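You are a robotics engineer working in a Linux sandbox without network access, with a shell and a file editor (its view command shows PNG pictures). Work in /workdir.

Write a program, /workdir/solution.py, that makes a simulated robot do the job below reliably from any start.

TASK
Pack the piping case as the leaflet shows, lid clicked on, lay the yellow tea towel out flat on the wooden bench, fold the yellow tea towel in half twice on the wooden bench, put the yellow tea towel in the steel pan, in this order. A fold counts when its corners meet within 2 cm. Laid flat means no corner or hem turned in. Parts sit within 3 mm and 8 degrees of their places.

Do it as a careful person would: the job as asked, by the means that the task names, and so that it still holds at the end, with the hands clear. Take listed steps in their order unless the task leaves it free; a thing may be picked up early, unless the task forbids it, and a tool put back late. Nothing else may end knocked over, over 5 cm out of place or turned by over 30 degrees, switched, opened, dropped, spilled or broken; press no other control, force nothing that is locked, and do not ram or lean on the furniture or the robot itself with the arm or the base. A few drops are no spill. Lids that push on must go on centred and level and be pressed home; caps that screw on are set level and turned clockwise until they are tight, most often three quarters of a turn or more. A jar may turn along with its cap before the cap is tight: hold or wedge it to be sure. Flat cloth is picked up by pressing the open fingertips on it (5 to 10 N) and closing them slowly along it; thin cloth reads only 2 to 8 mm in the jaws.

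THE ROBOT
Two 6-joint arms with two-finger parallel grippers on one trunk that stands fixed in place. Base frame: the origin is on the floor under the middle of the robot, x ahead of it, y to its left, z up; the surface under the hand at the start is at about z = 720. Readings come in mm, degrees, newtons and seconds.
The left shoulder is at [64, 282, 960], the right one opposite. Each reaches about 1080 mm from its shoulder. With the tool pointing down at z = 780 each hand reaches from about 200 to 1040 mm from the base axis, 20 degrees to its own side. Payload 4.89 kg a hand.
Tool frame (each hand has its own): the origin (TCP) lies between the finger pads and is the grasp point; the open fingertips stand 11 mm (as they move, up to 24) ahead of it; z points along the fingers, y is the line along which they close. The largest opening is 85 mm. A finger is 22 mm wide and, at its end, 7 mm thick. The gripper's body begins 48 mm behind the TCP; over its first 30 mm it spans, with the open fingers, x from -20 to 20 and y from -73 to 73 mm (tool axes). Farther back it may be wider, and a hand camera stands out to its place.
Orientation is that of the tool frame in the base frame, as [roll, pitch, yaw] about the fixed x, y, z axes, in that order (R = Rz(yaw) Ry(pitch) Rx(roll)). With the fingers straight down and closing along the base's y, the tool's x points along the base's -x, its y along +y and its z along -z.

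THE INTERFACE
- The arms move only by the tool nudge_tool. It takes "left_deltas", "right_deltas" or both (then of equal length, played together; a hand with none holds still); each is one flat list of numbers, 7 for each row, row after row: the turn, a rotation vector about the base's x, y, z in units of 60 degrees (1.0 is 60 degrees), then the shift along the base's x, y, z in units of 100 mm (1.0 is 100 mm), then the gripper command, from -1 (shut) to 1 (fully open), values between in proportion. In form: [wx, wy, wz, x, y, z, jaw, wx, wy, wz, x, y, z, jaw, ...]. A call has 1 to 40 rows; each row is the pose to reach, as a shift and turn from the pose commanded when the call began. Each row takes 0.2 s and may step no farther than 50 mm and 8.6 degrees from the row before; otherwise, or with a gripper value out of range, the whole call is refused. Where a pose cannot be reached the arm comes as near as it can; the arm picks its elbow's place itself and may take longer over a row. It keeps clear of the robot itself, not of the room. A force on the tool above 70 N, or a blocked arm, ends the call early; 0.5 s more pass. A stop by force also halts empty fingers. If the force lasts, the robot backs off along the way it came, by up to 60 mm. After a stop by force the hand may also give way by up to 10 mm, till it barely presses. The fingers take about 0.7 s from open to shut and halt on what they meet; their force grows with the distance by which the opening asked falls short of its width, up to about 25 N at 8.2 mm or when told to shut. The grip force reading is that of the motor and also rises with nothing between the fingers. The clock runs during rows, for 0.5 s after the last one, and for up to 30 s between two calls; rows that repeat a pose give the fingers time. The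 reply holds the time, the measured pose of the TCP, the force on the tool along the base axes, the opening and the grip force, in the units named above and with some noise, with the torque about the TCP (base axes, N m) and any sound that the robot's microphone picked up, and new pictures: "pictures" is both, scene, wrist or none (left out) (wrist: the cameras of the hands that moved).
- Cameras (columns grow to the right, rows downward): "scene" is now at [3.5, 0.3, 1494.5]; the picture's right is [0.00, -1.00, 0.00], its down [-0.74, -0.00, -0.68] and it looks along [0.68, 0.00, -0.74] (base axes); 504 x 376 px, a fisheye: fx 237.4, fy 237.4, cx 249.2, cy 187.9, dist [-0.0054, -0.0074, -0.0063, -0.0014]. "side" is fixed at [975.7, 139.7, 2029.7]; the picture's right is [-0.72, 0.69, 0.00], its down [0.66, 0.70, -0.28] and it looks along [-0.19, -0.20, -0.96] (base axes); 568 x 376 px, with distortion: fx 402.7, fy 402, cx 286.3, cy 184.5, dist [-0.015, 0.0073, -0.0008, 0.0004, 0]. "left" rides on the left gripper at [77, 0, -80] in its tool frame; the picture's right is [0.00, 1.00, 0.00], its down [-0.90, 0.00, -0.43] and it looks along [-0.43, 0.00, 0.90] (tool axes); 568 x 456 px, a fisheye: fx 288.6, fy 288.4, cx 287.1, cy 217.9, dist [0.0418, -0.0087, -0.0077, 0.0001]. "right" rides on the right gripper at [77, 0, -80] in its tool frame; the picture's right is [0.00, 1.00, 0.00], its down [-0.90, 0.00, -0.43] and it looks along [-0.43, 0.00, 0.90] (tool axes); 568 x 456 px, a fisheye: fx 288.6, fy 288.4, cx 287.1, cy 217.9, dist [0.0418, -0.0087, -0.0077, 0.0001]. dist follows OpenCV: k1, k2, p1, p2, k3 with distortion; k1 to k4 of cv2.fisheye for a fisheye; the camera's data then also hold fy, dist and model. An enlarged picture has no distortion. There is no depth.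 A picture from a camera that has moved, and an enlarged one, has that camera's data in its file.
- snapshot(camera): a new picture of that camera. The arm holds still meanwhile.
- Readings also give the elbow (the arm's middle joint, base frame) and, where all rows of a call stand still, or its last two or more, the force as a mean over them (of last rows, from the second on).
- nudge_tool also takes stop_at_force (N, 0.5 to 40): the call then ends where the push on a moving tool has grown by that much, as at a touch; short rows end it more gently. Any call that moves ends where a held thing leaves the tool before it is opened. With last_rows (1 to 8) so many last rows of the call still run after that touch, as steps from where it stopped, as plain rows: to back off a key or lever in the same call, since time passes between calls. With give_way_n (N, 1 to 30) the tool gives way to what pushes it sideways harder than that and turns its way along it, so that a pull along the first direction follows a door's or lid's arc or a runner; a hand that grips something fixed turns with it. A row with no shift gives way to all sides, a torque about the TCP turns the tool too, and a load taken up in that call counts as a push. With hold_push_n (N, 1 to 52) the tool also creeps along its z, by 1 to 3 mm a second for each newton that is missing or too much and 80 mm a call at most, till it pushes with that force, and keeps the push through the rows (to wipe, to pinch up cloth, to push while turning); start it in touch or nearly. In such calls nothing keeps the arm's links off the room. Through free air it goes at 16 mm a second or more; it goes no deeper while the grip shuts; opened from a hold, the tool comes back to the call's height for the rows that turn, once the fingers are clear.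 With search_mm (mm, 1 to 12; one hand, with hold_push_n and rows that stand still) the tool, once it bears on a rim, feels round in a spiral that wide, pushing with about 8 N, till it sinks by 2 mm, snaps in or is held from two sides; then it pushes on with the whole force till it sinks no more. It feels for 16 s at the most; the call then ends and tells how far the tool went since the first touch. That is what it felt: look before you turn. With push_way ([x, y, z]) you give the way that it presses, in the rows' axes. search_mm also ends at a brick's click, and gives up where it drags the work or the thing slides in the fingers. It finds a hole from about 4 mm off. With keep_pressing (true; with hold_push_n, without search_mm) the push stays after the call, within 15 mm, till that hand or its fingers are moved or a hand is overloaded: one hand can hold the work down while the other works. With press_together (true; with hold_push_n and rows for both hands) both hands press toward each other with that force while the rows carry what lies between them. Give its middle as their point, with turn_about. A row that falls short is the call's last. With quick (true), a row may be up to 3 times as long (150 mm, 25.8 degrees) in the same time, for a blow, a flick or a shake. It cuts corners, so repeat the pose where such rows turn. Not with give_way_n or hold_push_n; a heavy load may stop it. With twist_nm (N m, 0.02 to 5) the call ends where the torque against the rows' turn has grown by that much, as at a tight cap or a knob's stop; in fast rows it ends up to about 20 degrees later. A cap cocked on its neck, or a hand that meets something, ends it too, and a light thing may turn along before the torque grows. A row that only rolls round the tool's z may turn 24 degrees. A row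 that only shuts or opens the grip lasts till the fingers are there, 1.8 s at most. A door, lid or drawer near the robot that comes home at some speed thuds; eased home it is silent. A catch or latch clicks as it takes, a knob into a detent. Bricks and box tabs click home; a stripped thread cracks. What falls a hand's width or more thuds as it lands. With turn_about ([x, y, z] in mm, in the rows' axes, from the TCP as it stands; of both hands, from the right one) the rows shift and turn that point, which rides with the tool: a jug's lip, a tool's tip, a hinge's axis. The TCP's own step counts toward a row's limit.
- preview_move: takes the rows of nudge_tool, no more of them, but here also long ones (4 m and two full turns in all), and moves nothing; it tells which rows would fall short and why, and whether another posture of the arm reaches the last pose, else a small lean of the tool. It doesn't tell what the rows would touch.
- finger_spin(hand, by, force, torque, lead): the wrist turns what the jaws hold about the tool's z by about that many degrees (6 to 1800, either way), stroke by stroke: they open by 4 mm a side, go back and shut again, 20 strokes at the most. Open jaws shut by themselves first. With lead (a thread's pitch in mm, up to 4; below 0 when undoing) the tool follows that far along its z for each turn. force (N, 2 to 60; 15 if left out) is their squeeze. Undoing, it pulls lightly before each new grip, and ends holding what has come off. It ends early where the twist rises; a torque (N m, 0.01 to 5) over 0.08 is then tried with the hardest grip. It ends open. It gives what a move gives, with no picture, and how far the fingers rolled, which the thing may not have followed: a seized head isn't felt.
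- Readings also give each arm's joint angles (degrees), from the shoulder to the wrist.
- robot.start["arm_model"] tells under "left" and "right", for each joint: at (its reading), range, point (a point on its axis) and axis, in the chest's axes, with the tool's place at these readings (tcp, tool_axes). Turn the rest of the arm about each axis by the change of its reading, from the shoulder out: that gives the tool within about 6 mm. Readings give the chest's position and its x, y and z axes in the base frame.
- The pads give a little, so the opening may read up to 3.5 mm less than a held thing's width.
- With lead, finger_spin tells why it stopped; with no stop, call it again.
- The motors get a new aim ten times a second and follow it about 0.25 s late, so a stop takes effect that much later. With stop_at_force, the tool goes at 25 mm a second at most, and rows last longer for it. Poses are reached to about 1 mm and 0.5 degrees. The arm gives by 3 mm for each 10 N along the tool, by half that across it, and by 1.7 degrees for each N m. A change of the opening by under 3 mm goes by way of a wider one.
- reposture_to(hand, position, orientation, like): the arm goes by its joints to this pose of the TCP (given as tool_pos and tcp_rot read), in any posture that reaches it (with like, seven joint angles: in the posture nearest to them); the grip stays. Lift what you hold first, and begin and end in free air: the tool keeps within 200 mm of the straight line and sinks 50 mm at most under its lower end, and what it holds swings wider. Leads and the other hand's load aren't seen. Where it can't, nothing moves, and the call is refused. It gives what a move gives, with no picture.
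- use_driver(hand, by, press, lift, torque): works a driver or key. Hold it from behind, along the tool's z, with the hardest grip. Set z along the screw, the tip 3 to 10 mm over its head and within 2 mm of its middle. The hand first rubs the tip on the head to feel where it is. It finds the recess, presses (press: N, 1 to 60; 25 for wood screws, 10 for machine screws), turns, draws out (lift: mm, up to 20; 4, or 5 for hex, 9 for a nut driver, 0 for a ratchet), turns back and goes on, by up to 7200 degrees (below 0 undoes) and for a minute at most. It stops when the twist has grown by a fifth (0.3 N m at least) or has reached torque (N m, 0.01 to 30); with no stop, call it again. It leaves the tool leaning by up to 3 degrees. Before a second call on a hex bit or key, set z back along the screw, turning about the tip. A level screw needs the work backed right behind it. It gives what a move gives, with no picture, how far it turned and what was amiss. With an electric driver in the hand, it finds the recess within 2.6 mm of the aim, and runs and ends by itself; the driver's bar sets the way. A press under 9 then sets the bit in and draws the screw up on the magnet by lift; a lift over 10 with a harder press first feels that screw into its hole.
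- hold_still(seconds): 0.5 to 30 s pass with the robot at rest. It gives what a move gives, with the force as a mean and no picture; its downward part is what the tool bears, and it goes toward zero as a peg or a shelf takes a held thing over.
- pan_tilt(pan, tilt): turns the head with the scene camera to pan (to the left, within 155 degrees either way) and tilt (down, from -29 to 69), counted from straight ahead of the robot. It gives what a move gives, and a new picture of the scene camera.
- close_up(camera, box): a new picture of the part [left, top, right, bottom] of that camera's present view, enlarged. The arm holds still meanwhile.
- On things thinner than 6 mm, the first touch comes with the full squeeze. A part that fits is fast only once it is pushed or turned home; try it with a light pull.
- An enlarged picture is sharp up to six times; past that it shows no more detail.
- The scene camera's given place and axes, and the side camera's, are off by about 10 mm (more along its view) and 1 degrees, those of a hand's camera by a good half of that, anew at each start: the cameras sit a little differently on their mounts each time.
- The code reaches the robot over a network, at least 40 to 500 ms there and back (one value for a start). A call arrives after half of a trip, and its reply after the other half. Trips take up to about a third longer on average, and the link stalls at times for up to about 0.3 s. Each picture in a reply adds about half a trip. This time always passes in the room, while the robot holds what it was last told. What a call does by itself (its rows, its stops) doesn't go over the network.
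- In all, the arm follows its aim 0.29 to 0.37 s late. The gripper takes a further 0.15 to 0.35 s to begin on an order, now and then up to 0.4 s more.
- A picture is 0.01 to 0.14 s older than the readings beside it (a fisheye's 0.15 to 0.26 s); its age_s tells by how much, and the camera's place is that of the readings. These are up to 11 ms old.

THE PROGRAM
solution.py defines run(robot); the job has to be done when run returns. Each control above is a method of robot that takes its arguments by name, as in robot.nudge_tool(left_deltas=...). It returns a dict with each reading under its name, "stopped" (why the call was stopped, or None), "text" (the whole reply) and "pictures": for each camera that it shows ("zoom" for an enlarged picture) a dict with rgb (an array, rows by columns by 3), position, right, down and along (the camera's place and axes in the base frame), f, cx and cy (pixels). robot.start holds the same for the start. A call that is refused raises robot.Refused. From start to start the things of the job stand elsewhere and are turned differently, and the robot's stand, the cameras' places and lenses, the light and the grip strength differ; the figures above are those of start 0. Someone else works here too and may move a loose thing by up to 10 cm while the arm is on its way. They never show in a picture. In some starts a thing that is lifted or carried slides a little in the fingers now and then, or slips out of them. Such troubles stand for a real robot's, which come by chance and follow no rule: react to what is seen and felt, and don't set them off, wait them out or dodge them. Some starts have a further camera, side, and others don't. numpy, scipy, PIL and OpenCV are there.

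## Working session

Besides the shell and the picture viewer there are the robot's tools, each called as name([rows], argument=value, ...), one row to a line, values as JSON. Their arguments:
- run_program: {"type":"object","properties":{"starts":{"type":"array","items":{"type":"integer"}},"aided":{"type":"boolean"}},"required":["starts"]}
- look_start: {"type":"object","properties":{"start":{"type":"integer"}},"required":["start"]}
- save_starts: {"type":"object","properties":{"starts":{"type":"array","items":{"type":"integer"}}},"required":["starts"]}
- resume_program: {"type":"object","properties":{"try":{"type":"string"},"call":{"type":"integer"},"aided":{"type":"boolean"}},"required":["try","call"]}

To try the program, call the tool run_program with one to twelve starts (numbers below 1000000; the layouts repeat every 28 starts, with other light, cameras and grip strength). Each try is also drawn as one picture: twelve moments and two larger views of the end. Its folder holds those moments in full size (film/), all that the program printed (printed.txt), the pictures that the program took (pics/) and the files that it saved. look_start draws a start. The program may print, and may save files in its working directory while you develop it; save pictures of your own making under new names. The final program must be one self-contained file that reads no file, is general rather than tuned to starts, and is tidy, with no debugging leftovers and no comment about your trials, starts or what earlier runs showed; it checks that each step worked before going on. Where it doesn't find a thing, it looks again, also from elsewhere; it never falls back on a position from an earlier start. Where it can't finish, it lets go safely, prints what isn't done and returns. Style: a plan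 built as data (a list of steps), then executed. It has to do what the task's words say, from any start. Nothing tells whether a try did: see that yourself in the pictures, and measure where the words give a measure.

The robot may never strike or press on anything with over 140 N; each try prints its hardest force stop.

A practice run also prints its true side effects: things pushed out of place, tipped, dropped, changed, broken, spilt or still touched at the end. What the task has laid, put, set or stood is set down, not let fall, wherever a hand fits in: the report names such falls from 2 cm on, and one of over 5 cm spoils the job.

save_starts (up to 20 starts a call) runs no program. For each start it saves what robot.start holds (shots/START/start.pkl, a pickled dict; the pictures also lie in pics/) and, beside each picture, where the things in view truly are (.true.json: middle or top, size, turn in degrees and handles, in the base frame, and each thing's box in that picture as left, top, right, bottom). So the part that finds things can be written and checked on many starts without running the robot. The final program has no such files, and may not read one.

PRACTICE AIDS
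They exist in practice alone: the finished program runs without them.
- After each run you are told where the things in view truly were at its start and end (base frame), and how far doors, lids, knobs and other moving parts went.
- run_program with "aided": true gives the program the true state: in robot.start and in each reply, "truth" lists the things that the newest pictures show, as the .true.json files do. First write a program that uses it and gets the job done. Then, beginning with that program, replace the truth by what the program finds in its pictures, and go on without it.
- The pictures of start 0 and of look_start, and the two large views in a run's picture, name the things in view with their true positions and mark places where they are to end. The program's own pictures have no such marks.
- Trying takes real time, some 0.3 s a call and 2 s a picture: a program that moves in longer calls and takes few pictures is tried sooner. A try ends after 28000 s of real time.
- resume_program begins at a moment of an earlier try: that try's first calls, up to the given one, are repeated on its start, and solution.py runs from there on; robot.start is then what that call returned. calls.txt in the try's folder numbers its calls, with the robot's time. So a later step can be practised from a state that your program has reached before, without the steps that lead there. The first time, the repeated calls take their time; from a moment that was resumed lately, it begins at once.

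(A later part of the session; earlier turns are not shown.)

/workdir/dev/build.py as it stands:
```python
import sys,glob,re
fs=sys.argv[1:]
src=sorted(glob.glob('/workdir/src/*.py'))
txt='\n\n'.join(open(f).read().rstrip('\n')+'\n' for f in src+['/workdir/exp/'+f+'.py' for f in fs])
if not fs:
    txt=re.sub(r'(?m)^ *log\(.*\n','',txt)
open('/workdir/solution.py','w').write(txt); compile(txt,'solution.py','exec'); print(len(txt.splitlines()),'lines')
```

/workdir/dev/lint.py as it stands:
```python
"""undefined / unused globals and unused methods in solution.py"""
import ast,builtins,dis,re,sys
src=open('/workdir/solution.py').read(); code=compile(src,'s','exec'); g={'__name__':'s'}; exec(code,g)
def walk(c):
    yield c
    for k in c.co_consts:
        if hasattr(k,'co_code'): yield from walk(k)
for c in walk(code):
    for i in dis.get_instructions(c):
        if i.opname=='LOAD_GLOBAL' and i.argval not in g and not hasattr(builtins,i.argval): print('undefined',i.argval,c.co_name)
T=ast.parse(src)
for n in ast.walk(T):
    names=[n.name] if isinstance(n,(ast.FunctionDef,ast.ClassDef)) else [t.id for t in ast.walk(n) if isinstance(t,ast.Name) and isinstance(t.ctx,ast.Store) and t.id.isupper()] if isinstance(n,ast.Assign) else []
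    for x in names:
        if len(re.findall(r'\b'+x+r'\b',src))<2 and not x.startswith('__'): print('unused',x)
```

```bash
cd /workdir && python dev/build.py && python dev/lint.py; wc -l solution.py; grep -n "log(" solution.py | head; cp solution.py /tmp/final_clean_a.py; diff -q solution.py /tmp/final033.py
```

```text
3142 lines
unused run
3142 solution.py
941:    return np.log(view.rgb.mean(2).astype(np.float32) + 10)
1128:    return (wrap(colour[0] - hue) / (12 if abs(wrap(hue - 20)) < 45 else 22)) ** 2 + (math.log(colour[1] / brightness) / 0.5) ** 2
```

```bash
cd /workdir && cat src/h_case.py
```

```text
# ---------------------------------------------------------------- packing the case

GRIP_OPENING, NARROW_OPENING, PEG_OPENING = 37.0, 31.0, 32.0


class Missed(Failed):
    """A thing was not where it was expected, or not taken or set as planned."""


class Displaced(Missed):
    """A large thing has been moved."""


@dataclass
class Carry:
    """One pick and place of a tip: the tool's pose at the pick, and the spot for it unless it goes on its peg."""

    cost: float
    hand: str
    grip: Pose
    spot: np.ndarray = None
    lean: float = None
    yaws: tuple = tuple(range(0, 360, 15))
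    opening: float = GRIP_OPENING


def upright_lean(held):
    """The tool's lean at which a tip, given in the tool's frame, is upright."""
    return math.degrees(math.atan2(-held.r[0, 2], -held.r[2, 2]))


def tip_spheres(held):
    return [(*held.advanced(along).p, radius) for along, radius in ((9, 14), (22, 11), (35, 8))]


class Packer:
    """Puts the tips on their pegs."""

    HOVER = 48.0
    STEEPEST_LEANS = (-72.0, 36.0)

    def __init__(self, rig, scene, uncover):
        self.rig, self.scene, self.things, self.uncover = rig, scene, scene.things, uncover
        self.failed_grips, self.barred_grips, self.laid_at = [], [], []
        self.searches_left = 4

    # ---- planning

    def rate(self, hand, tools, opening, ignore):
        """A cost for going straight down to each of these tool poses; infinite where the arm cannot."""
        rig, arm = self.rig, self.rig.arms[hand]
        joints, fits, _ = arm.solve(*stacked(tools))
        fits &= arm.fits([tool.shifted(UP * (self.HOVER + 6)) for tool in tools])
        costs, usable = np.full(len(tools), np.inf), np.flatnonzero(fits)
        if len(usable):
            gaps = np.min([rig.clearance(hand, [tools[k].shifted(UP * lift) for k in usable], opening, ignore=ignore)
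                           for lift in (0, 12, 28, self.HOVER)], 0)
            strain = 0.04 * np.abs(joints[usable, 5]) + 0.6 * np.maximum(25 - joints[usable, 2], 0)
            costs[usable] = np.where(gaps > 1.0, 4 * np.maximum(10 - gaps, 0) + strain, np.inf)
        return costs

    def grips(self, tip, cramped):
        """Tool poses that close on the straight part of a tip, with the fingertips just clear of the ground, each with a cost.
        Where it lies `cramped`, grips that are askew, higher or off its middle will do too."""
        ground, found = tip.corners()[:, 2].min(), []
        if tilt_of(tip.axis) < 30:
            ways = [(yaw, lean, 0, 0) for yaw in range(0, 360, 15) for lean in (0, -10, 10, -20, 20, -30, 30, -40, -50)]
            ways += [(yaw, lean, 9, 0) for yaw, lean, _, _ in ways if lean <= -30 or cramped]
        else:
            ways = [(bearing(tip.axis) + flip, lean, 0, 0) for flip in (0, 180) for lean in range(-72, 37, 6)]
            ways += [(yaw + askew, lean, higher, along) for yaw, lean, _, _ in ways if cramped and lean > -42
                     for askew, higher, along in itertools.product((0, -12, 12), (0, 6), (0, -6, -12, 7))]
        for yaw, lean, higher, along in ways:
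            axes = pointing_down(yaw, lean)
            across = abs(axes[:, 0] @ tip.axis)
            middle = tip.pose.advanced(11 + 4 * across + along).p
            end = middle + axes[:, 2] * (8 - 3 * across)
            end[2] = max(end[2], ground + 2.8 + 11 * abs(axes[2, 0]) + higher)
            found.append((Pose(end, axes).advanced(-finger_reach(2 * tip.radius)), 0.5 * abs(lean) + higher + abs(along)))
        return found

    def best_grips(self, hand, colour, opening, ignore):
        """For each way of holding the tip, named by its upright lean, the cheapest (cost, tool pose)."""
        tip, best = self.things[colour], {}
        tools, surcharges = zip(*self.grips(tip, opening < GRIP_OPENING))
        under = ("bench", self.scene.support(tip.middle))
        for tool, cost in zip(tools, self.rate(hand, tools, opening, (colour, *under, *ignore)) + surcharges):
            cost += 0.03 * np.linalg.norm(turn_between(self.rig.pose(hand).r, tool.r))
            cost += sum(max(60 - 1.5 * np.linalg.norm(turn_between(failed, tool.r)), 0) for failed in self.failed_grips)
            if any(np.linalg.norm(turn_between(barred, tool.r)) < 20 for barred in self.barred_grips):
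                continue
            key = round(upright_lean(tool.inverse().carrying(tip.pose)))
            if cost < best.get(key, (np.inf,))[0]:
                best[key] = (cost, tool)
        return best

    def seating(self, hand, colour, held):
        """The cheapest (cost, tool pose) that puts a held tip on its peg."""
        seat, peg = self.scene.seat(colour), PEGS[self.scene.pegs[colour]]
        axes = [pointing_down(bearing(seat.r[:, 0]) + yaw, upright_lean(held)) for yaw in range(0, 360, 10)]
        tools = [Pose(seat.p - r @ held.p, r) for r in axes]
        costs = self.rate(hand, tools, PEG_OPENING, (colour, peg, "case"))
        costs += [0.03 * np.linalg.norm(turn_between(self.rig.pose(hand).r, r)) for r in axes]
        costs[self.rig.clearance(hand, tools, PEG_OPENING, ignore=(colour, peg)) < -1.5] = np.inf
        return costs.min(), tools[int(np.argmin(costs))]

    def setting_down(self, hand, colour, held, spots, lean, yaws):
        """The cheapest (cost, tool pose, spot) that sets a held tip down on one of these spots."""
        options = []
        for yaw in yaws:
            axes = pointing_down(yaw, lean)
            tip = piping_tip(Pose(np.zeros(3), axes).carrying(held))
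            offset = at_height(tip.middle, tip.corners()[:, 2].min())
            options += [(Pose(spot - offset, axes), spot) for spot in spots]
        costs = self.rate(hand, [tool for tool, _ in options], GRIP_OPENING + 8, (colour, "bench"))
        costs += [dist(spot, self.things[colour].middle) / 25 if colour in self.things else 0 for _, spot in options]
        costs += 0.3 * np.maximum(120 - self.things["towel"].plan_distance(np.array([spot for _, spot in options])), 0)
        return (costs.min(), *options[int(np.argmin(costs))])

    def free_spots(self, colour, hands):
        """Clear places on the bench over which one of these hands can point straight down, nearest to the case first."""
        spots = self.scene.area(45.0).points().reshape(-1, 3) * [1, 1, 0] + UP * self.scene.floor
        free = self.scene.on_bench(70)(spots)
        for name, thing in self.things.items():
            free &= (name == colour) | (thing.plan_distance(spots) > 48)
        spots = spots[free]
        tools = [Pose(spot + UP * 26, pointing_down(0)) for spot in spots]
        easy = np.any([self.rig.arms[hand].solve(*stacked(tools))[0][:, 2] > 30 for hand in hands], 0)
        return sorted(spots[easy], key=lambda spot: dist(spot, self.scene.case.p))

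    def seaters(self, colour):
        """The hands that could put this tip on its peg if it stood upright, with as little lean as will do."""
        for lean in (0, 20, 34, -30):
            held = Pose(np.zeros(3), pointing_down(0, lean)).advanced(-finger_reach(24) - 3).inverse()
            hands = [hand for hand in HANDS if np.isfinite(self.seating(hand, colour, held)[0])]
            if hands:
                return hands
        return HANDS

    def plan(self, colour, aside_from=None):
        """The next carry for this tip: on to its peg, else stood up on the bench, else laid where it can be stood up."""
        tip = self.things[colour]
        spots = [spot for spot in self.free_spots(colour, self.seaters(colour)) if aside_from is None or dist(spot, aside_from) > 120]
        spots, new_spots = spots[:24], [spot for spot in spots if all(dist(spot, old) > 100 for old in self.laid_at)][:24]
        for opening, ignore in ((GRIP_OPENING, ()), (GRIP_OPENING, ("towel",)), (NARROW_OPENING, ("towel",))):
            grips = [(hand, lean, cost, tool, tool.inverse().carrying(tip.pose))
                     for hand in HANDS for lean, (cost, tool) in self.best_grips(hand, colour, opening, ignore).items()]
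            direct, stood, laid = [], [], []
            for hand, lean, cost, tool, held in grips:
                if -55 < lean <= self.STEEPEST_LEANS[1] and aside_from is None:
                    direct.append(Carry(cost + self.seating(hand, colour, held)[0], hand, tool))
            if any(np.isfinite(carry.cost) for carry in direct):
                return replace(min(direct, key=lambda carry: carry.cost), opening=opening)
            for hand, lean, cost, tool, held in grips if spots else []:
                steepest = float(np.clip(lean, *self.STEEPEST_LEANS))
                if abs(lean - steepest) <= 16:
                    more, _, spot = self.setting_down(hand, colour, held, spots, steepest, range(0, 360, 30))
                    stood.append(Carry(cost + more + 2 * abs(lean - steepest), hand, tool, spot, steepest))
                elif abs(tool.r[2, 0]) < 0.8 and new_spots:
                    as_picked = math.degrees(math.asin(-tool.r[2, 0]))
                    nose_toward_arm = bearing(tip.middle - self.rig.arms[hand].base) + (0 if lean < 0 else 180)
                    yaws = tuple(nose_toward_arm + np.array([0, 25, -25, 50, -50]))
                    more, _, spot = self.setting_down(hand, colour, held, new_spots, as_picked, yaws)
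                    laid.append(Carry(cost + more, hand, tool, spot, as_picked, yaws))
            for carries in (stood, laid):
                if any(np.isfinite(carry.cost) for carry in carries):
                    return replace(min(carries, key=lambda carry: carry.cost), opening=opening)
        return None

    def plan_clearing(self, colour):
        """A neighbour that keeps the hands from this tip, and the carry that takes it aside."""
        tip = self.things[colour]
        others = [name for name in self.scene.loose_colours() if name != colour and name in self.things]
        for name in sorted(others, key=lambda name: dist(self.things[name].middle, tip.middle)):
            carry = dist(self.things[name].middle, tip.middle) < 110 and self.plan(name, aside_from=tip.middle)
            if carry:
                return name, carry
        raise Blocked(f"no hand can get at the {colour} tip")

    # ---- looking

    def sight_tip(self, view, colour, search):
        """Measures a loose tip in a close picture, and tells how far it is from where it was thought to be."""
        scene, known = self.scene, self.things[colour]
        nearby = [name for name in ("lid", "leaflet", *COLOURS, *PEGS) if name != colour and name in self.things
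                  and dist(self.things[name].pose.p, view.pose.p) < dist(known.pose.p, view.pose.p)]
        views = scene.without([view], *nearby, margin=0.5)
        if scene.support(known.middle) == "case":
            views = scene.without_likes(views, colour)
        tip, quality = scene.measure_tip(views, colour, known.middle, search, known)
        if quality < 0.42:
            del self.things[colour]
            raise Missed(f"the {colour} tip is not where it was")
        mismatches = scene.mismatches(views, tip) or {colour: 0.0}
        likeliest = min(mismatches, key=mismatches.get)
        if mismatches[colour] > mismatches[likeliest] + 1.5:
            self.things[colour], self.things[likeliest] = self.things.get(likeliest), tip
            if self.things[colour] is None:
                del self.things[colour]
            raise Missed(f"the tip taken for the {colour} one is {likeliest}")
        self.things[colour] = tip
        return dist(tip.middle, known.middle) + 20 * dist(tip.axis, known.axis)

    def search_case(self, colour):
        """Looks whether this tip has fallen into the case."""
        scene, view = self.scene, self.rig.look_at(self.scene.case.p, 230.0)
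        if view and scene.check_case(view):
            views = scene.without_likes(scene.without([view], "lid"), colour)
            tip, quality = scene.measure_tip(views, colour, scene.case.p, CASE[0] / 2)
            log('  incase',colour,round(quality,2),tip and np.round(scene.case.to_local(tip.middle)))
            if quality > 0.55 and scene.support(tip.middle) == "case":
                self.things[colour] = tip

    def locate_tip(self, colour):
        for search in (self.scene.look_again, functools.partial(self.scene.look_again, 70, closely=True), self.uncover):
            if colour not in self.things:
                search()
        if colour not in self.things:
            self.searches_left -= 1
            raise (Missed if self.searches_left else Hopeless)(f"the {colour} tip is not in sight")
        view = self.rig.look_at(self.things[colour].middle, 190.0)
        if view:
            self.sight_tip(view, colour, 24.0)

    def tip_in_hand(self, hand, picture, held, trust):
        """Where the tip sits in the fingers: as thought, unless another place fits the picture better by `trust`."""
        tool, view = self.rig.pose(hand), self.rig.view_of(hand, picture, masked=False)
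        if self.rig.width(hand) < 8:
            raise Dropped("the tip has left the fingers")

        def posed(values):
            axes = rotation([0, values[3], 0]) @ held.r
            return Pose(held.advanced(10).p + values[:3] - axes[:, 2] * 10, axes)

        fits = [fit_outline([view], lambda v: [piping_tip(tool.carrying(posed(v)), v[4]).corners()], [0, 0, 0, 0, 5.3],
                            np.array([2.0 * free, 0.4, 2.0 * free, 2.5 * free, 0.7]), reaches, 1.5, tolerance=0.6)
                for free, reaches in ((0.01, (1.5,)), (1.0, (4, 2, 1.5)), (1.6, (8, 5, 3, 1.5)))]
        log('  inhand',*[(np.round(f.values[:4],1).tolist(),round(f.agreement,2)) for f in fits])
        kept, near, far = (fit.agreement for fit in fits)
        return posed(fits[int(np.argmax([kept + trust, near, far - 0.05 - max(0.62 - far, 0)]))].values)

    def is_seated(self, view, colour, least=0.36):
        """Whether a close picture shows this tip upright on its peg."""
        seat = self.scene.seat(colour)
        fit = fit_outline([view], lambda v: [piping_tip(Pose(seat.p, rotation([v[0], v[1], 0])), v[2]).corners()[24:]],
                          [0, 0, 5.3], np.array([5.0, 5.0, 0.7]), (3, 1.5), 1.5, tolerance=0.7)
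        log('  seated',colour,np.round(fit.values,1),round(fit.agreement,2),round(fit.coverage,2))
        return fit.agreement > least and np.hypot(*fit.values[:2]) < 14

    def is_on_peg(self, colour):
        """Looks from two sides whether a tip that was lost from sight is on its peg after all."""
        seat = self.scene.seat(colour)
        nose = np.vstack([seat.to_base(circle(3.0, z, 6)) for z in (30, 35, 40)])
        for swing in (-45, 45):
            view = self.rig.look_at(seat.advanced(25).p, 170.0, yaw=bearing(seat.p) + swing, slant=24.0)
            tinted = view and view.sample(self.scene.tinted(view, colour), view.project(nose)).mean() > 0.5
            if not view or not self.is_seated(view, colour, 0.36 if tinted else 0.55):
                return False
        return True
< truncated lines 260-294 >
...here it sits in the fingers by then, and what the camera sees."""
        rig = self.rig
        rig.travel(hand, tool.shifted(UP * self.HOVER), speed=35.0, settle=1, load=tip_spheres(held))
        picture = rig.picture(hand)
        return self.tip_in_hand(hand, picture, held, 0.2), rig.view_of(hand, picture)

    def let_go(self, hand, opening):
        self.rig.jaws([hand], opening, over=1, wait=2)
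        self.rig.shift(hand, UP * self.HOVER, speed=20.0, settle=1)

    def lower_tip(self, colour, hand, tool, held, ground):
        """Sets the held tip down under a tool pose, whatever height that takes."""
        rig = self.rig
        held, _ = self.hover_with(hand, tool, held)
        tool = tool.shifted(UP * (ground - piping_tip(tool.carrying(held)).corners()[:, 2].min()))
        rig.move({hand: [tool.shifted(UP * 10)]}, speed=20.0)
        rig.move({hand: [tool.shifted(UP * -4)]}, speed=2.0, stop_at_force=2.5)
        tip = piping_tip(rig.pose(hand).carrying(held))
        self.things[colour] = tip if tilt_of(tip.axis) > 30 else resting_tip(tip.pose.p, 0, 0, ground)
        rig.jaws([hand], 25.0, over=1, wait=2)
        self.let_go(hand, GRIP_OPENING + 8)

    def set_down(self, colour, carry, held):
        cost, tool, _ = self.setting_down(carry.hand, colour, held, [carry.spot], carry.lean, carry.yaws)
        if not np.isfinite(cost):
            raise Blocked(f"there is no way to set the {colour} tip down")
        self.lower_tip(colour, carry.hand, tool, held, carry.spot[2])
        if tilt_of(self.things[colour].axis) > 30:
            self.laid_at.append(carry.spot)

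    def put_on_peg(self, colour, hand, held):
        rig, scene = self.rig, self.scene
        cost, tool = self.seating(hand, colour, held)
        if not np.isfinite(cost):
            raise Blocked(f"there is no way to the {colour} peg")
        held, view = self.hover_with(hand, tool, held)
        if not scene.check_case(view.without([piping_tip(rig.pose(hand).carrying(held)).corners(2.0)])):
            raise Displaced("the case is not where it was")
        axes = pointing_down(bearing(np.cross(tool.r[:, 1], UP)), upright_lean(held))
        tool = Pose(scene.seat(colour).p - axes @ held.p, axes)
        rig.move({hand: [tool.shifted(UP * (self.HOVER - 4)), tool.shifted(UP * 24)]}, speed=12.0)
        if rig.width(hand) < 17:
            raise Missed(f"the {colour} tip has slid in the fingers")
        if not rig.move({hand: [tool.shifted(UP * 6)]}, speed=5.0, stop_at_force=8.0).touched:
            rig.move({hand: [tool.shifted(UP * -8)]}, speed=1.5, stop_at_force=14.0)
        log('  short',round(rig.pose(hand).p[2] - tool.p[2],1))
        if rig.pose(hand).p[2] > tool.p[2] + 5.5:
            raise Missed(f"the {colour} tip does not go on to its peg")
        self.let_go(hand, PEG_OPENING)
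        if not self.is_seated(rig.look(hand), colour):
            raise Missed(f"the {colour} tip is not on its peg")
        self.note_packed(colour)

    def back_off(self, colour, carry, held):
        """Leaves the hand empty and clear; a tip that it still holds goes back to where it came from."""
        rig, hand = self.rig, carry.hand
        rise = UP * max(self.scene.floor + 85 - rig.pose(hand).p[2], 0)
        if held is not None and not rig.is_empty(hand) and rig.width(hand) > 8:
            try:
                rig.shift(hand, rise, speed=20.0)
                self.lower_tip(colour, hand, carry.grip, held, self.scene.ground(carry.grip.carrying(held).p))
            except (Blocked, Dropped):
                rig.set_down(hand)
        else:
            rig.jaws([hand], max(rig.opening[hand], PEG_OPENING), wait=2)
            rig.shift(hand, rise, speed=20.0)

    def pack_tip(self, wanted):
        self.failed_grips, self.barred_grips, self.laid_at = [], [], []
        for attempt in range(10):
            colour, carry, held = wanted, None, None
            try:
                self.rig.check_time()
                if colour not in self.things:
                    self.search_case(colour)
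                if attempt and colour not in self.things and self.is_on_peg(colour):
                    return self.note_packed(colour)
                self.locate_tip(colour)
                carry = self.plan(colour)
                if carry is None:
                    colour, carry = self.plan_clearing(wanted)
                log('PLAN',colour,carry.hand,round(carry.cost),np.round(carry.grip.r[:,2],2),carry.spot,carry.lean)
                held = self.pick(colour, carry)
                if carry.spot is None:
                    return self.put_on_peg(colour, carry.hand, held)
                self.set_down(colour, carry, held)
            except (Missed, Dropped, Blocked) as trouble:
                print(f"Trying the {wanted} tip again: {trouble}.")
                log('MISSED',repr(trouble))
                if carry and isinstance(trouble, Blocked):
                    self.barred_grips.append(carry.grip.r)
                if carry:
                    self.back_off(colour, carry, held)
                if isinstance(trouble, (Displaced, Blocked)):
                    self.scene.look_again()
        raise Failed(f"the {wanted} tip is not on its peg")


class Closer:
    """Clicks the lid on to the case."""

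    LIFT, SEAT_DEPTH, PUSH = 60.0, 8.0, 45.0

    def __init__(self, rig, scene):
        self.rig, self.scene, self.things = rig, scene, scene.things

    def fit_lid(self, views, top, spread, reaches, with_knob=True):
        """The pose of the lid's top face, starting from a guess, and how well that fits the pictures."""
        def posed(values):
            return top.carrying(Pose(values[:3], rotation(values[3:])))

        def solids(values):
            parts = [Box(posed(values), np.array([*LID[:2], 0.0])).outline(),
                     Box(posed(values).advanced(KNOB[2] / 2), np.array(KNOB)).corners()]
            return parts if with_knob else parts[:1]

        fit = fit_outline(views, solids, np.zeros(6), np.array(spread, float), reaches, 3.0, tolerance=0.8)
        log('  lidfit',np.round(fit.values,1),round(fit.agreement,2),round(fit.coverage,2))
        return posed(fit.values), fit.agreement

    def locate_lid(self):
        top = self.things["lid"].pose.advanced(LID[2] / 2)
        hand = min(HANDS, key=lambda hand: dist(self.rig.arms[hand].base, top.p))
        outward = bearing(top.p - self.rig.arms[hand].base)
        views = [self.rig.look_at(top.p, 200.0, yaw=outward + swing) for swing in (-45, 45)]
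        top, agreement = self.fit_lid([view for view in views if view], top, [6, 6, 3, 3, 3, 3], (12, 7, 3, 1.5))
        if agreement < 0.5:
            raise Displaced("the lid is not where it was")
        self.scene.set_lid(top)
        return top

    def seats(self):
        """The two poses of the lid's top face on the closed case."""
        return [Pose(self.scene.case.p + UP * (LID[2] - self.SEAT_DEPTH), self.scene.case.r @ turn(UP, yaw)) for yaw in (0, 180)]

    def plan(self, top):
        """The hand, its pose in the frame of the lid's top, its opening, and which way round the lid goes on."""
        rig, options = self.rig, []
        for hand in HANDS:
            for yaw, lean in [(yaw, 0) for yaw in (0, 180)] + [(yaw, lean) for yaw in (90, 270) for lean in range(0, 40, 6)]:
                width = KNOB[1] if yaw % 180 == 0 else KNOB[0]
                axes = pointing_down(yaw, lean)
                grip = Pose(UP * (2.0 + 11 * abs(axes[2, 0])) + heading(yaw) * 9 * abs(axes[2, 0]), axes).advanced(-finger_reach(width))
                for way, seat in enumerate(self.seats()):
                    tools = [place.shifted(UP * lift).carrying(grip) for place in (top, seat) for lift in (0, self.LIFT)]
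                    joints, fits, _ = rig.arms[hand].solve(*stacked(tools))
                    gap = rig.clearance(hand, tools, width + 20, ignore=("lid", "knob", *COLOURS)).min()
                    if fits.all() and gap > 5 and abs(joints[0, 5] - joints[2, 5]) < 100:
                        strain = max(22 - joints[:, 2].min(), 0) * 3 + 0.03 * np.abs(joints[:, 5]).max()
                        options.append((strain + 0.3 * width + 0.5 * lean + max(25 - gap, 0), hand, grip, width, way))
        if not options:
            raise Blocked("no hand can take the lid to the case")
        return min(options, key=lambda option: option[0])[1:]

    def pick(self, hand, top, grip, width):
        rig = self.rig
        rig.travel(hand, top.shifted(UP * 45).carrying(grip), opening=width + 20, settle=1)
        seen, agreement = self.fit_lid([rig.look(hand)], top, [2, 2, 0.5, 0.3, 0.3, 1.5], (5, 2.5, 1.5))
        if agreement < 0.5:
            raise Displaced("the lid is not where it was")
        tool = seen.carrying(grip)
        rig.move({hand: [tool.shifted(UP * 32)]})
        rig.move({hand: [tool]}, speed=5.0, stop_at_force=5.0)
        if rig.pose(hand).p[2] > tool.p[2] + 6:
            raise Missed("a finger met the lid's handle")
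        rig.jaws([hand], width + 4, over=3)
        rig.jaws([hand], 0.0, over=1, wait=2)
        if abs(rig.width(hand) - width) > 5:
            raise Missed("the lid's handle is not in the fingers")
        held = rig.pose(hand).inverse().carrying(seen)
        rig.shift(hand, UP * 18, speed=10.0)
        return Pose(held.p * [1, 0, 1], held.r)

    @staticmethod
    def rim_spheres(held):
        foot = Box(held.advanced(4 - LID[2]), np.array([LID[0] - 8, LID[1] - 8, 0.0])).outline()
        rim = [a + (b - a) * share for a, b in zip(foot, np.roll(foot, 1, 0)) for share in np.arange(0, 1, 0.1)]
        return [(*point, 4.0) for point in rim] + [(*point, 4.0) for point in Box(held, np.array([*LID[:2], 0.0])).outline()]

    def carry_over(self, hand, held, way):
        """Brings the lid over the case by way of a stop from which the camera sees both; tells how the lid is held."""
        rig, how = self.rig, dict(load=self.rim_spheres(held), ignore=("lid", "knob"))
        above = self.seats()[way].shifted(UP * (self.LIFT + 4))
        stops = [Pose(above.to_base(offset), above.r) for offset in ((0, 135, 0), (0, -135, 0), (170, 0, 0), (-170, 0, 0))]
        stops = sorted((stop.carrying(held.inverse()) for stop in stops), key=lambda stop: dist(stop.p, rig.pose(hand).p))
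        if not rig.travel_to_any([(hand, stop) for stop in stops], margin=5.0, speed=30.0, **how):
            raise Blocked("there is no way to the case with the lid")
        view = rig.look(hand)
        if rig.width(hand) < 6:
            raise Dropped("the lid has left the fingers")
        across = abs(held.r[1, 1]) > 0.7
        free = np.array([4, 0.01, 2, 0.01, 3, 0.01] if across else [0.01, 4, 2, 3, 0.01, 0.01])
        top, agreement = self.fit_lid([view], rig.pose(hand).carrying(held), free * 0.01, (1.5,), False)
        slid, better = self.fit_lid([view], top, free, (8, 4, 2, 1.5), False)
        top = slid if better > agreement + 0.12 else top
        held = rig.pose(hand).inverse().carrying(top)
        if not self.scene.check_case(view.without([Box(top.advanced(-LID[2] / 2), np.array(LID)).corners(3.0)]), update=False):
            raise Displaced("the case is not where it was")
        rig.travel(hand, above.carrying(held.inverse()), speed=25.0, settle=1, **how)
        return held

    def press_loose(self, hand, tool):
        """Lets the lid settle in the case's rim and presses it with the open fingertips; unless it clicks, takes it again."""
        rig = self.rig
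        sounds = rig.jaws([hand], rig.width(hand) + 12, wait=2).sounds
        for _ in range(2):
            rig.move({hand: [tool.shifted(UP * 10)]}, speed=4.0, settle=1)
        sounds += rig.play({hand: [(rig.pose(hand), rig.opening[hand])] * 18}, **pressing(52.0)).sounds
        if not sounds:
            rig.jaws([hand], 0.0, wait=2)
        return sounds

    def press_on(self, hand, held, way, grip):
        rig = self.rig
        tool = self.seats()[way].carrying(held.inverse())
        rig.move({hand: [tool.shifted(UP * 16)]}, speed=5.0, stop_at_force=5.0)
        rig.move({hand: [tool.shifted(UP * -4)]}, speed=1.5, stop_at_force=5.0)
        log('  lid touch',round(rig.pose(hand).p[2]-tool.p[2],1))
        in_rim = tool.p[2] + self.SEAT_DEPTH - 2
        if rig.pose(hand).p[2] > in_rim + 7:
            raise Missed("the lid does not go over the tips")
        search = dict(search_mm=4.0) if rig.pose(hand).p[2] > in_rim else {}
        sounds = rig.play({hand: [(rig.pose(hand), 0.0)] * 10}, **pressing(self.PUSH), **search).sounds
        if not sounds and rig.pose(hand).p[2] < in_rim:
            sounds = self.press_loose(hand, self.seats()[way].carrying(grip))
        log('  lid press',round(rig.pose(hand).p[2]-tool.p[2],1),sounds)
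        if not sounds or rig.pose(hand).p[2] > in_rim:
            raise Missed("the lid has not clicked home")

    def put_back(self, hand, top, held):
        """Returns the lid to where it was taken from, or else sets it down where it is."""
        rig, how = self.rig, dict(load=self.rim_spheres(held), ignore=("lid", "knob"))
        try:
            for _ in range(2):
                rig.shift(hand, UP * max(self.seats()[0].p[2] + self.LIFT - rig.pose(hand).carrying(held).p[2], 0), speed=10.0)
            rig.travel(hand, top.shifted(UP * 18).carrying(held.inverse()), speed=25.0, **how)
            rig.move({hand: [top.shifted(UP * -8).carrying(held.inverse())]}, speed=3.0, stop_at_force=4.0)
        except (Blocked, Dropped):
            rig.set_down(hand)

    def close(self):
        rig, scene = self.rig, self.scene
        for _ in range(5):
            hand = held = trouble = None
            try:
                view = rig.look_at(scene.case.p, 200.0)
                if not view or not scene.check_case(view):
                    raise Displaced("the case is not where it was")
                top = self.locate_lid()
                hand, grip, width, way = self.plan(top)
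                log('LIDPLAN',hand,np.round(grip.r[:,2],2),width,way)
                held = self.pick(hand, top, grip, width)
                held = self.carry_over(hand, held, way)
                self.press_on(hand, held, way, grip)
            except (Missed, Dropped, Blocked) as error:
                trouble = error
                print(f"Trying the lid again: {trouble}.")
                log('MISSED',repr(trouble))
                if held is not None and rig.width(hand) > 6:
                    self.put_back(hand, top, held)
            if hand and rig.pose(hand).p[2] < scene.floor + 170:
                rig.jaws([hand], width + 20, wait=2)
                rig.shift(hand, UP * 45, speed=20.0, settle=1)
            if trouble is None:
                for name in (*PEGS, *COLOURS):
                    del self.things[name]
                scene.is_closed = True
                return scene.set_lid(self.seats()[way])
            scene.look_again()
        raise Failed("the lid is not on the case")
```

```bash
cd /workdir && sed -n 260,296p src/h_case.py; cat src/z_plan.py; grep -n "def \|^class " src/k_towel.py
```

```text
    def note_packed(self, colour):
        self.things[colour] = piping_tip(self.scene.seat(colour))
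        self.scene.packed.append(colour)

    # ---- handling

    def pick(self, colour, carry):
        """Takes the tip and tells where it is in the tool's frame."""
        rig, hand, grip = self.rig, carry.hand, carry.grip
        before = self.things[colour]
        rig.travel(hand, grip.shifted(UP * self.HOVER), opening=carry.opening, settle=1, ignore=("towel", colour))
        if self.sight_tip(rig.look(hand), colour, 10.0) > 9:
            raise Missed(f"the {colour} tip has moved")
        grip = grip.shifted((self.things[colour].middle - before.middle) * [1, 1, 0])
        self.failed_grips.append(grip.r)
        rig.move({hand: [grip.shifted(UP * 38)]})
        rig.move({hand: [grip]}, speed=5.0, stop_at_force=5.0)
        if rig.pose(hand).p[2] > grip.p[2] + 5:
            raise Missed(f"the hand met something beside the {colour} tip")
        rig.jaws([hand], 26.0, over=2)
        rig.jaws([hand], 0.0, over=1, wait=2)
        if not 17 < rig.width(hand) < 28:
            raise Missed(f"the {colour} tip is not in the fingers")
        self.failed_grips.pop()
        carry.grip = rig.pose(hand)
        held = carry.grip.inverse().carrying(self.things.pop(colour).pose)
        axis = unit(held.r[:, 2] * [1, 0, 1])
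        foot = held.advanced(10).p * [1, 0, 1] - axis * 10
        rig.shift(hand, UP * self.HOVER, speed=20.0)
        held = Pose(foot, np.column_stack([np.cross([0, 1, 0], axis), [0, 1, 0], axis]))
        return self.tip_in_hand(hand, rig.picture(hand), held, 0.03)

    def hover_with(self, hand, tool, held):
        """Carries the tip to above a tool pose; tells where it sits in the fingers by then, and what the camera sees."""
        rig = self.rig
        rig.travel(hand, tool.shifted(UP * self.HOVER), speed=35.0, settle=1, load=tip_spheres(held))
# ---------------------------------------------------------------- the plan

@dataclass
class Step:
    """One step of the job; its action raises Failed unless it has seen that it has worked.
    The plan then goes on from the step named `again_from`, or else from this one."""

    name: str
    action: object
    again_from: str = None


def build_plan(rig, scene, spreader):
    packer, folder = Packer(rig, scene, spreader.uncover), Folder(spreader.hands)
    lay_flat = "lay the towel out flat"
    return [
        Step("find the things of the job", scene.survey),
        *(Step(f"put the {colour} tip on its peg", functools.partial(packer.pack_tip, colour)) for colour in COLOURS),
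        Step("click the lid on", Closer(rig, scene).close),
        Step(lay_flat, spreader.lay_flat),
        Step("fold the towel in half", folder.fold_once, again_from=lay_flat),
        Step("fold the towel in half again", folder.fold_twice, again_from=lay_flat),
        Step("put the towel in the pan", folder.put_in_pan, again_from=lay_flat),
    ]


def free_hands(rig, spreader):
    """Sets down whatever the hands hold."""
    with contextlib.suppress(Failed):
        spreader.let_go()
    for hand in HANDS:
        with contextlib.suppress(Failed):
            if not rig.is_empty(hand) and rig.width(hand) > HELD_WIDTH:
                rig.set_down(hand)
            elif not rig.is_empty(hand):
                rig.jaws([hand], RELEASE_OPENING, wait=2)
    spreader.hands.holding.clear()


def execute(plan, rig, spreader, restarts=14):
    """Runs the steps in their order; returns the names of those that are not done."""
    names, index = [step.name for step in plan], 0
    while index < len(plan):
        step = plan[index]
        log('=====',step.name)
        try:
            step.action()
            index += 1
        except Failed as trouble:
            print(f"Could not {step.name}: {trouble}.")
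            log('FAILED',repr(trouble))
            free_hands(rig, spreader)
            if isinstance(trouble, Hopeless) or restarts == 0:
                break
            index, restarts = names.index(step.again_from or step.name), restarts - 1
    return names[index:]


def run(robot):
    rig = Rig(robot)
    scene = Scene(rig)
    spreader = Spreader(ClothHands(rig, scene))
    left_undone = execute(build_plan(rig, scene, spreader), rig, spreader)
    for hand in HANDS * 2:
        with contextlib.suppress(Failed):
            rig.park(hand)
    print("Not done: " + "; ".join(left_undone) + "." if left_undone else "The job is done.")
9:def hem_hangs(hem, holder=None):
15:def corner_hang(hand):
19:def corner_pinch(point, yaw, end=0):
27:def corner_aim(cloth, corner, end=0):
36:def fold_pinches(frame, width):
41:def side_lengths(corners):
45:def long_side_first(corners):
50:class Spreader:
59:    def __init__(self, hands):
66:    def hem_schemes(self, hem, holder=None):
85:    def schemes_for_hem(self, schemes, right, left, holder=None):
97:    def drawing_schemes(self, hand):
108:    def diagonal_schemes(self):
123:    def carry(self, schemes, middle, spares=()):
128:    def lift_by_corner(self, cloth, merit, schemes, height):
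141:    def lay_by_diagonal(self, drawn):
153:    def lay_by_next_corner(self, laid, lenient):
169:    def open_out(self, cloth):
185:    def lay_by_hem(self, cloth):
201:    def lies_flat(self, cloth, slack):
211:    def heap(self, hand):
219:    def let_go(self):
230:    def look_under(self):
245:    def uncover(self):
259:    def lay_flat(self):
280:class Folder:
286:    def __init__(self, hands):
291:    def fold_schemes(self, cloth, lays):
310:    def lift(self, schemes_for, speed):
318:    def fold(self, lays, speed):
324:    def check_fold(self, place, size, limit, bulging=False):
336:    def fold_once(self):
345:    def fold_twice(self):
362:    def pan_schemes(self, cloth):
378:    def pan_has_moved(self, hand):
388:    def put_in_pan(self):
```

```bash
cd /workdir && sed -n '/^class Folder/,$p' src/k_towel.py
```

```text
class Folder:
    """Folds the towel by lifting it along its middle and laying it down again, and takes it to the pan."""

    HALF, QUARTER = LENGTH / 2 + 5, WIDTH / 2 + 5
    GATHER_OPENING = 64.0

    def __init__(self, hands):
        self.hands, self.scene = hands, hands.scene
        self.hems_side = self.corners_side = None
        self.slack, self.firmness = 0.0, 0

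    def fold_schemes(self, cloth, lays):
        """The ways to fold the towel across its longer sides; `lays` pairs each lay with its sequels.
        Loose layers are pinched farther from their edge, wider and harder; more so if they have been too thin in the fingers."""
        corners, layered, schemes = long_side_first(cloth.quadrangle()), self.hems_side is not None, []
        ends = np.array([corners[:2].mean(0), corners[2:].mean(0)])
        ends += [way * (EDGE_INSET - (10 * np.sign(way @ self.hems_side) if layered else 0)) for way in map(unit, ends[::-1] - ends)]
        opening = 56.0 + 4 * self.firmness if layered else PINCH_OPENING
        drop = side_lengths(corners)[::2].sum() / 4 - opening / 2 + 10
        for yaw in bearing(ends[0] - ends[1]) + np.array([90, -90]):
            frame = level_frame(ends.mean(0) - UP, yaw)
            for hang, (lay, sequels) in itertools.product(Hang.pairs(dist(*ends), 90, drop), lays):
                swing = abs(wrap(bearing(lay.frame.r[:, 0]) - yaw))
                pinches = hang.station(frame, opening, True)
                for aim in pinches.values() if layered else ():
                    aim.force, aim.both_layers = 12.5 + 1.2 * self.firmness, (aim.point - frame.p) @ self.hems_side > 0
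                if swing < 130:
                    schemes.append(Scheme(0.25 * swing + 0.04 * dist(lay.frame.p, frame.p), pinches, hang.spanning(hang.span - 16 * layered), lay, sequels))
        return schemes, ends.mean(0) + UP * (drop + 35)

    def lift(self, schemes_for, speed):
        """Takes the towel up; if it has been moved since it was watched, it is watched again."""
        for _ in range(2):
            with contextlib.suppress(Displaced):
                return self.hands.lift(*schemes_for(self.hands.cloth), speed)
            self.hands.watch()
        return self.hands.lift(*schemes_for(self.hands.cloth), speed)

    def fold(self, lays, speed):
        scheme = self.lift(lambda cloth: self.fold_schemes(cloth, lays), speed)
        self.hands.lay(scheme, speed)
        self.hands.release(HANDS, scheme)
        return scheme

    def check_fold(self, place, size, limit, bulging=False):
        """Layers that do not meet make the outline longer by half of what they miss, and wider by all of it. A towel that is
        `bulging` where it was gripped looks smaller than it is. Each fold that has to be done again eases the limit a little."""
        cloth = self.hands.watch(place)
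        corners = cloth.quadrangle()
        excess = np.sort(side_lengths(corners)).reshape(2, 2) - np.array(size)[:, None]
        excess = np.maximum(excess, -excess - bulging * np.array([[12], [30]])).max(1).clip(0)
        log('FOLD?',np.round(np.sort(side_lengths(corners))),np.round(cloth.plan_distance(corners),1))
        if np.hypot(*excess * [2, 1]) > limit + self.slack or cloth.plan_distance(corners).max() > 14 + 8 * bulging + self.slack:
            self.slack += 1.5
            raise Missed("the towel's corners do not meet")

    def fold_once(self):
        hands, lays, self.hems_side = self.hands, [], None
        for frame, cost in hands.placements(self.scene.taken(), (-20, self.HALF, WIDTH + 8), (-35, self.HALF + 10, WIDTH + 30), 15, 70):
            lay = Lay(frame, cost, 30.0, 6.0, lean=50.0)
            lays.append((lay, fold_pinches(lay.at(self.HALF / 2, turned=90), self.HALF - 12)))
        lay = self.fold(lays, 26.0).lay
        self.hems_side = -lay.frame.r[:, 0]
        self.check_fold(lay.at(self.HALF / 2).p, (self.HALF, WIDTH + 7), 11.5)

    def fold_twice(self):
        hands, lays = self.hands, []
        carriers = [hand for hand in HANDS if np.isfinite(hands.planner.estimate([{hand: Aim(self.scene.things["pan"].pose.p, 0.0)}]))]
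        for frame, cost in hands.placements(self.scene.taken(), (-8, self.QUARTER, self.HALF + 44), (0, self.QUARTER + 22, self.HALF + 104), 15, 50):
            run_in = hands.run_in_over_edge(frame, self.HALF)
            cost += 0.5 * abs(wrap(bearing(frame.r[:, 0]) - self.scene.bench.yaw)) if run_in else 220
            lay = Lay(frame, cost, run_in or 30.0, 9.0, bool(run_in), lean=48.0)
            lays.append((lay, [{hand: Aim(lay.at(30).p, bearing(frame.r[:, 0]), self.GATHER_OPENING, True)} for hand in carriers]))
        try:
            scheme = self.fold(lays, 18.0)
        except TooThin:
            self.firmness = min(self.firmness + 1, 3)
            raise
        with_hems = max(HANDS, key=lambda hand: hands.pinched[hand] @ self.hems_side)
        self.corners_side = scheme.lay.frame.r @ [-1, scheme.hang.sides[with_hems], 0]
        self.check_fold(scheme.lay.at(self.QUARTER / 2).p, (self.QUARTER, self.HALF), 18.0)

    def pan_schemes(self, cloth):
        """The ways to take all layers beside the towel's four corners, and to lay it in the pan with that end ahead."""
        corners, pan, opening, schemes = cloth.quadrangle(), self.scene.things["pan"], self.GATHER_OPENING, []
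        free, *neighbours = np.roll(corners, -int(np.argmax(corners @ self.corners_side)), 0)[[0, 1, 3]]
        short, long = sorted((corner - free for corner in neighbours), key=np.linalg.norm)
        inward = np.cross(UP, unit(short)) * np.sign(np.cross(short, long)[2])
        aim = Aim(free + unit(short) * 30 + inward * (opening / 2 - 8), bearing(-short), opening, True, inward, FOUR_LAYERS)
        far, middle = free + short + long, free + (short + long) / 2
        ahead = aim.point + inward * (opening / 2 - 6) - far
        for hand, yaw in itertools.product(HANDS, pan.yaw + np.array([90, -90])):
            turned = turn(UP, yaw - bearing(long))
            frame = level_frame(at_height(pan.pose.p + turned @ (far - middle), self.scene.floor + 4), bearing(turned @ ahead))
            hang = Hang({hand: (0.0, wrap(aim.yaw - bearing(ahead)))}, np.linalg.norm(ahead))
            schemes.append(Scheme(0.1 * abs(wrap(yaw - bearing(long))), {hand: aim}, hang, Lay(frame, 0.0, 5.0, 12.0), []))
        return schemes, middle + UP * 255

    def pan_has_moved(self, hand):
        """Looks for the pan past the towel that hangs from this hand."""
        view, pan = self.hands.rig.look(hand), self.scene.things["pan"]
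        view.hidden |= cv2.dilate((yellow_cloth(view) > 0.2).astype(np.uint8), np.ones((7, 7)))
        found = self.scene.find_pan([view], 0.55, pan.pose.p)
        log('PANMOVED?',found,np.round(self.scene.things["pan"].pose.p-pan.pose.p))
        if not found or dist(self.scene.things["pan"].pose.p, pan.pose.p) < 15:
            self.scene.things["pan"] = pan
        return self.scene.things["pan"] is not pan

    def put_in_pan(self):
        hands, scene = self.hands, self.scene
        view = hands.rig.look_at(scene.things["pan"].pose.p, 400.0)
        if not (view and scene.find_pan([view])) and not scene.find_pan(scene.overview()):
            raise Missed("the pan is not in sight")
        scheme = self.lift(self.pan_schemes, 20.0)
        (hand,) = hands.holding
        if self.pan_has_moved(hand):
            schemes = [replace(option, pinches={}) for option in self.pan_schemes(hands.cloth)[0] if hand in option.pinches]
            scheme = hands.lift(schemes, hands.rig.fingertips(hand), 20.0)
        hands.lay(scheme, 18.0)
        hands.release([hand])
        self.check_fold(at_height(scene.things["pan"].pose.p, scene.floor), (self.QUARTER, self.HALF), 24.0, bulging=True)
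        log('PAN?',np.round(scene.things["pan"].pose.to_local(hands.cloth.quadrangle())[:,:2]).tolist())
        if scene.things["pan"].plan_distance(hands.cloth.outline).max() > 10:
            raise Missed("the towel is not wholly in the pan")
```

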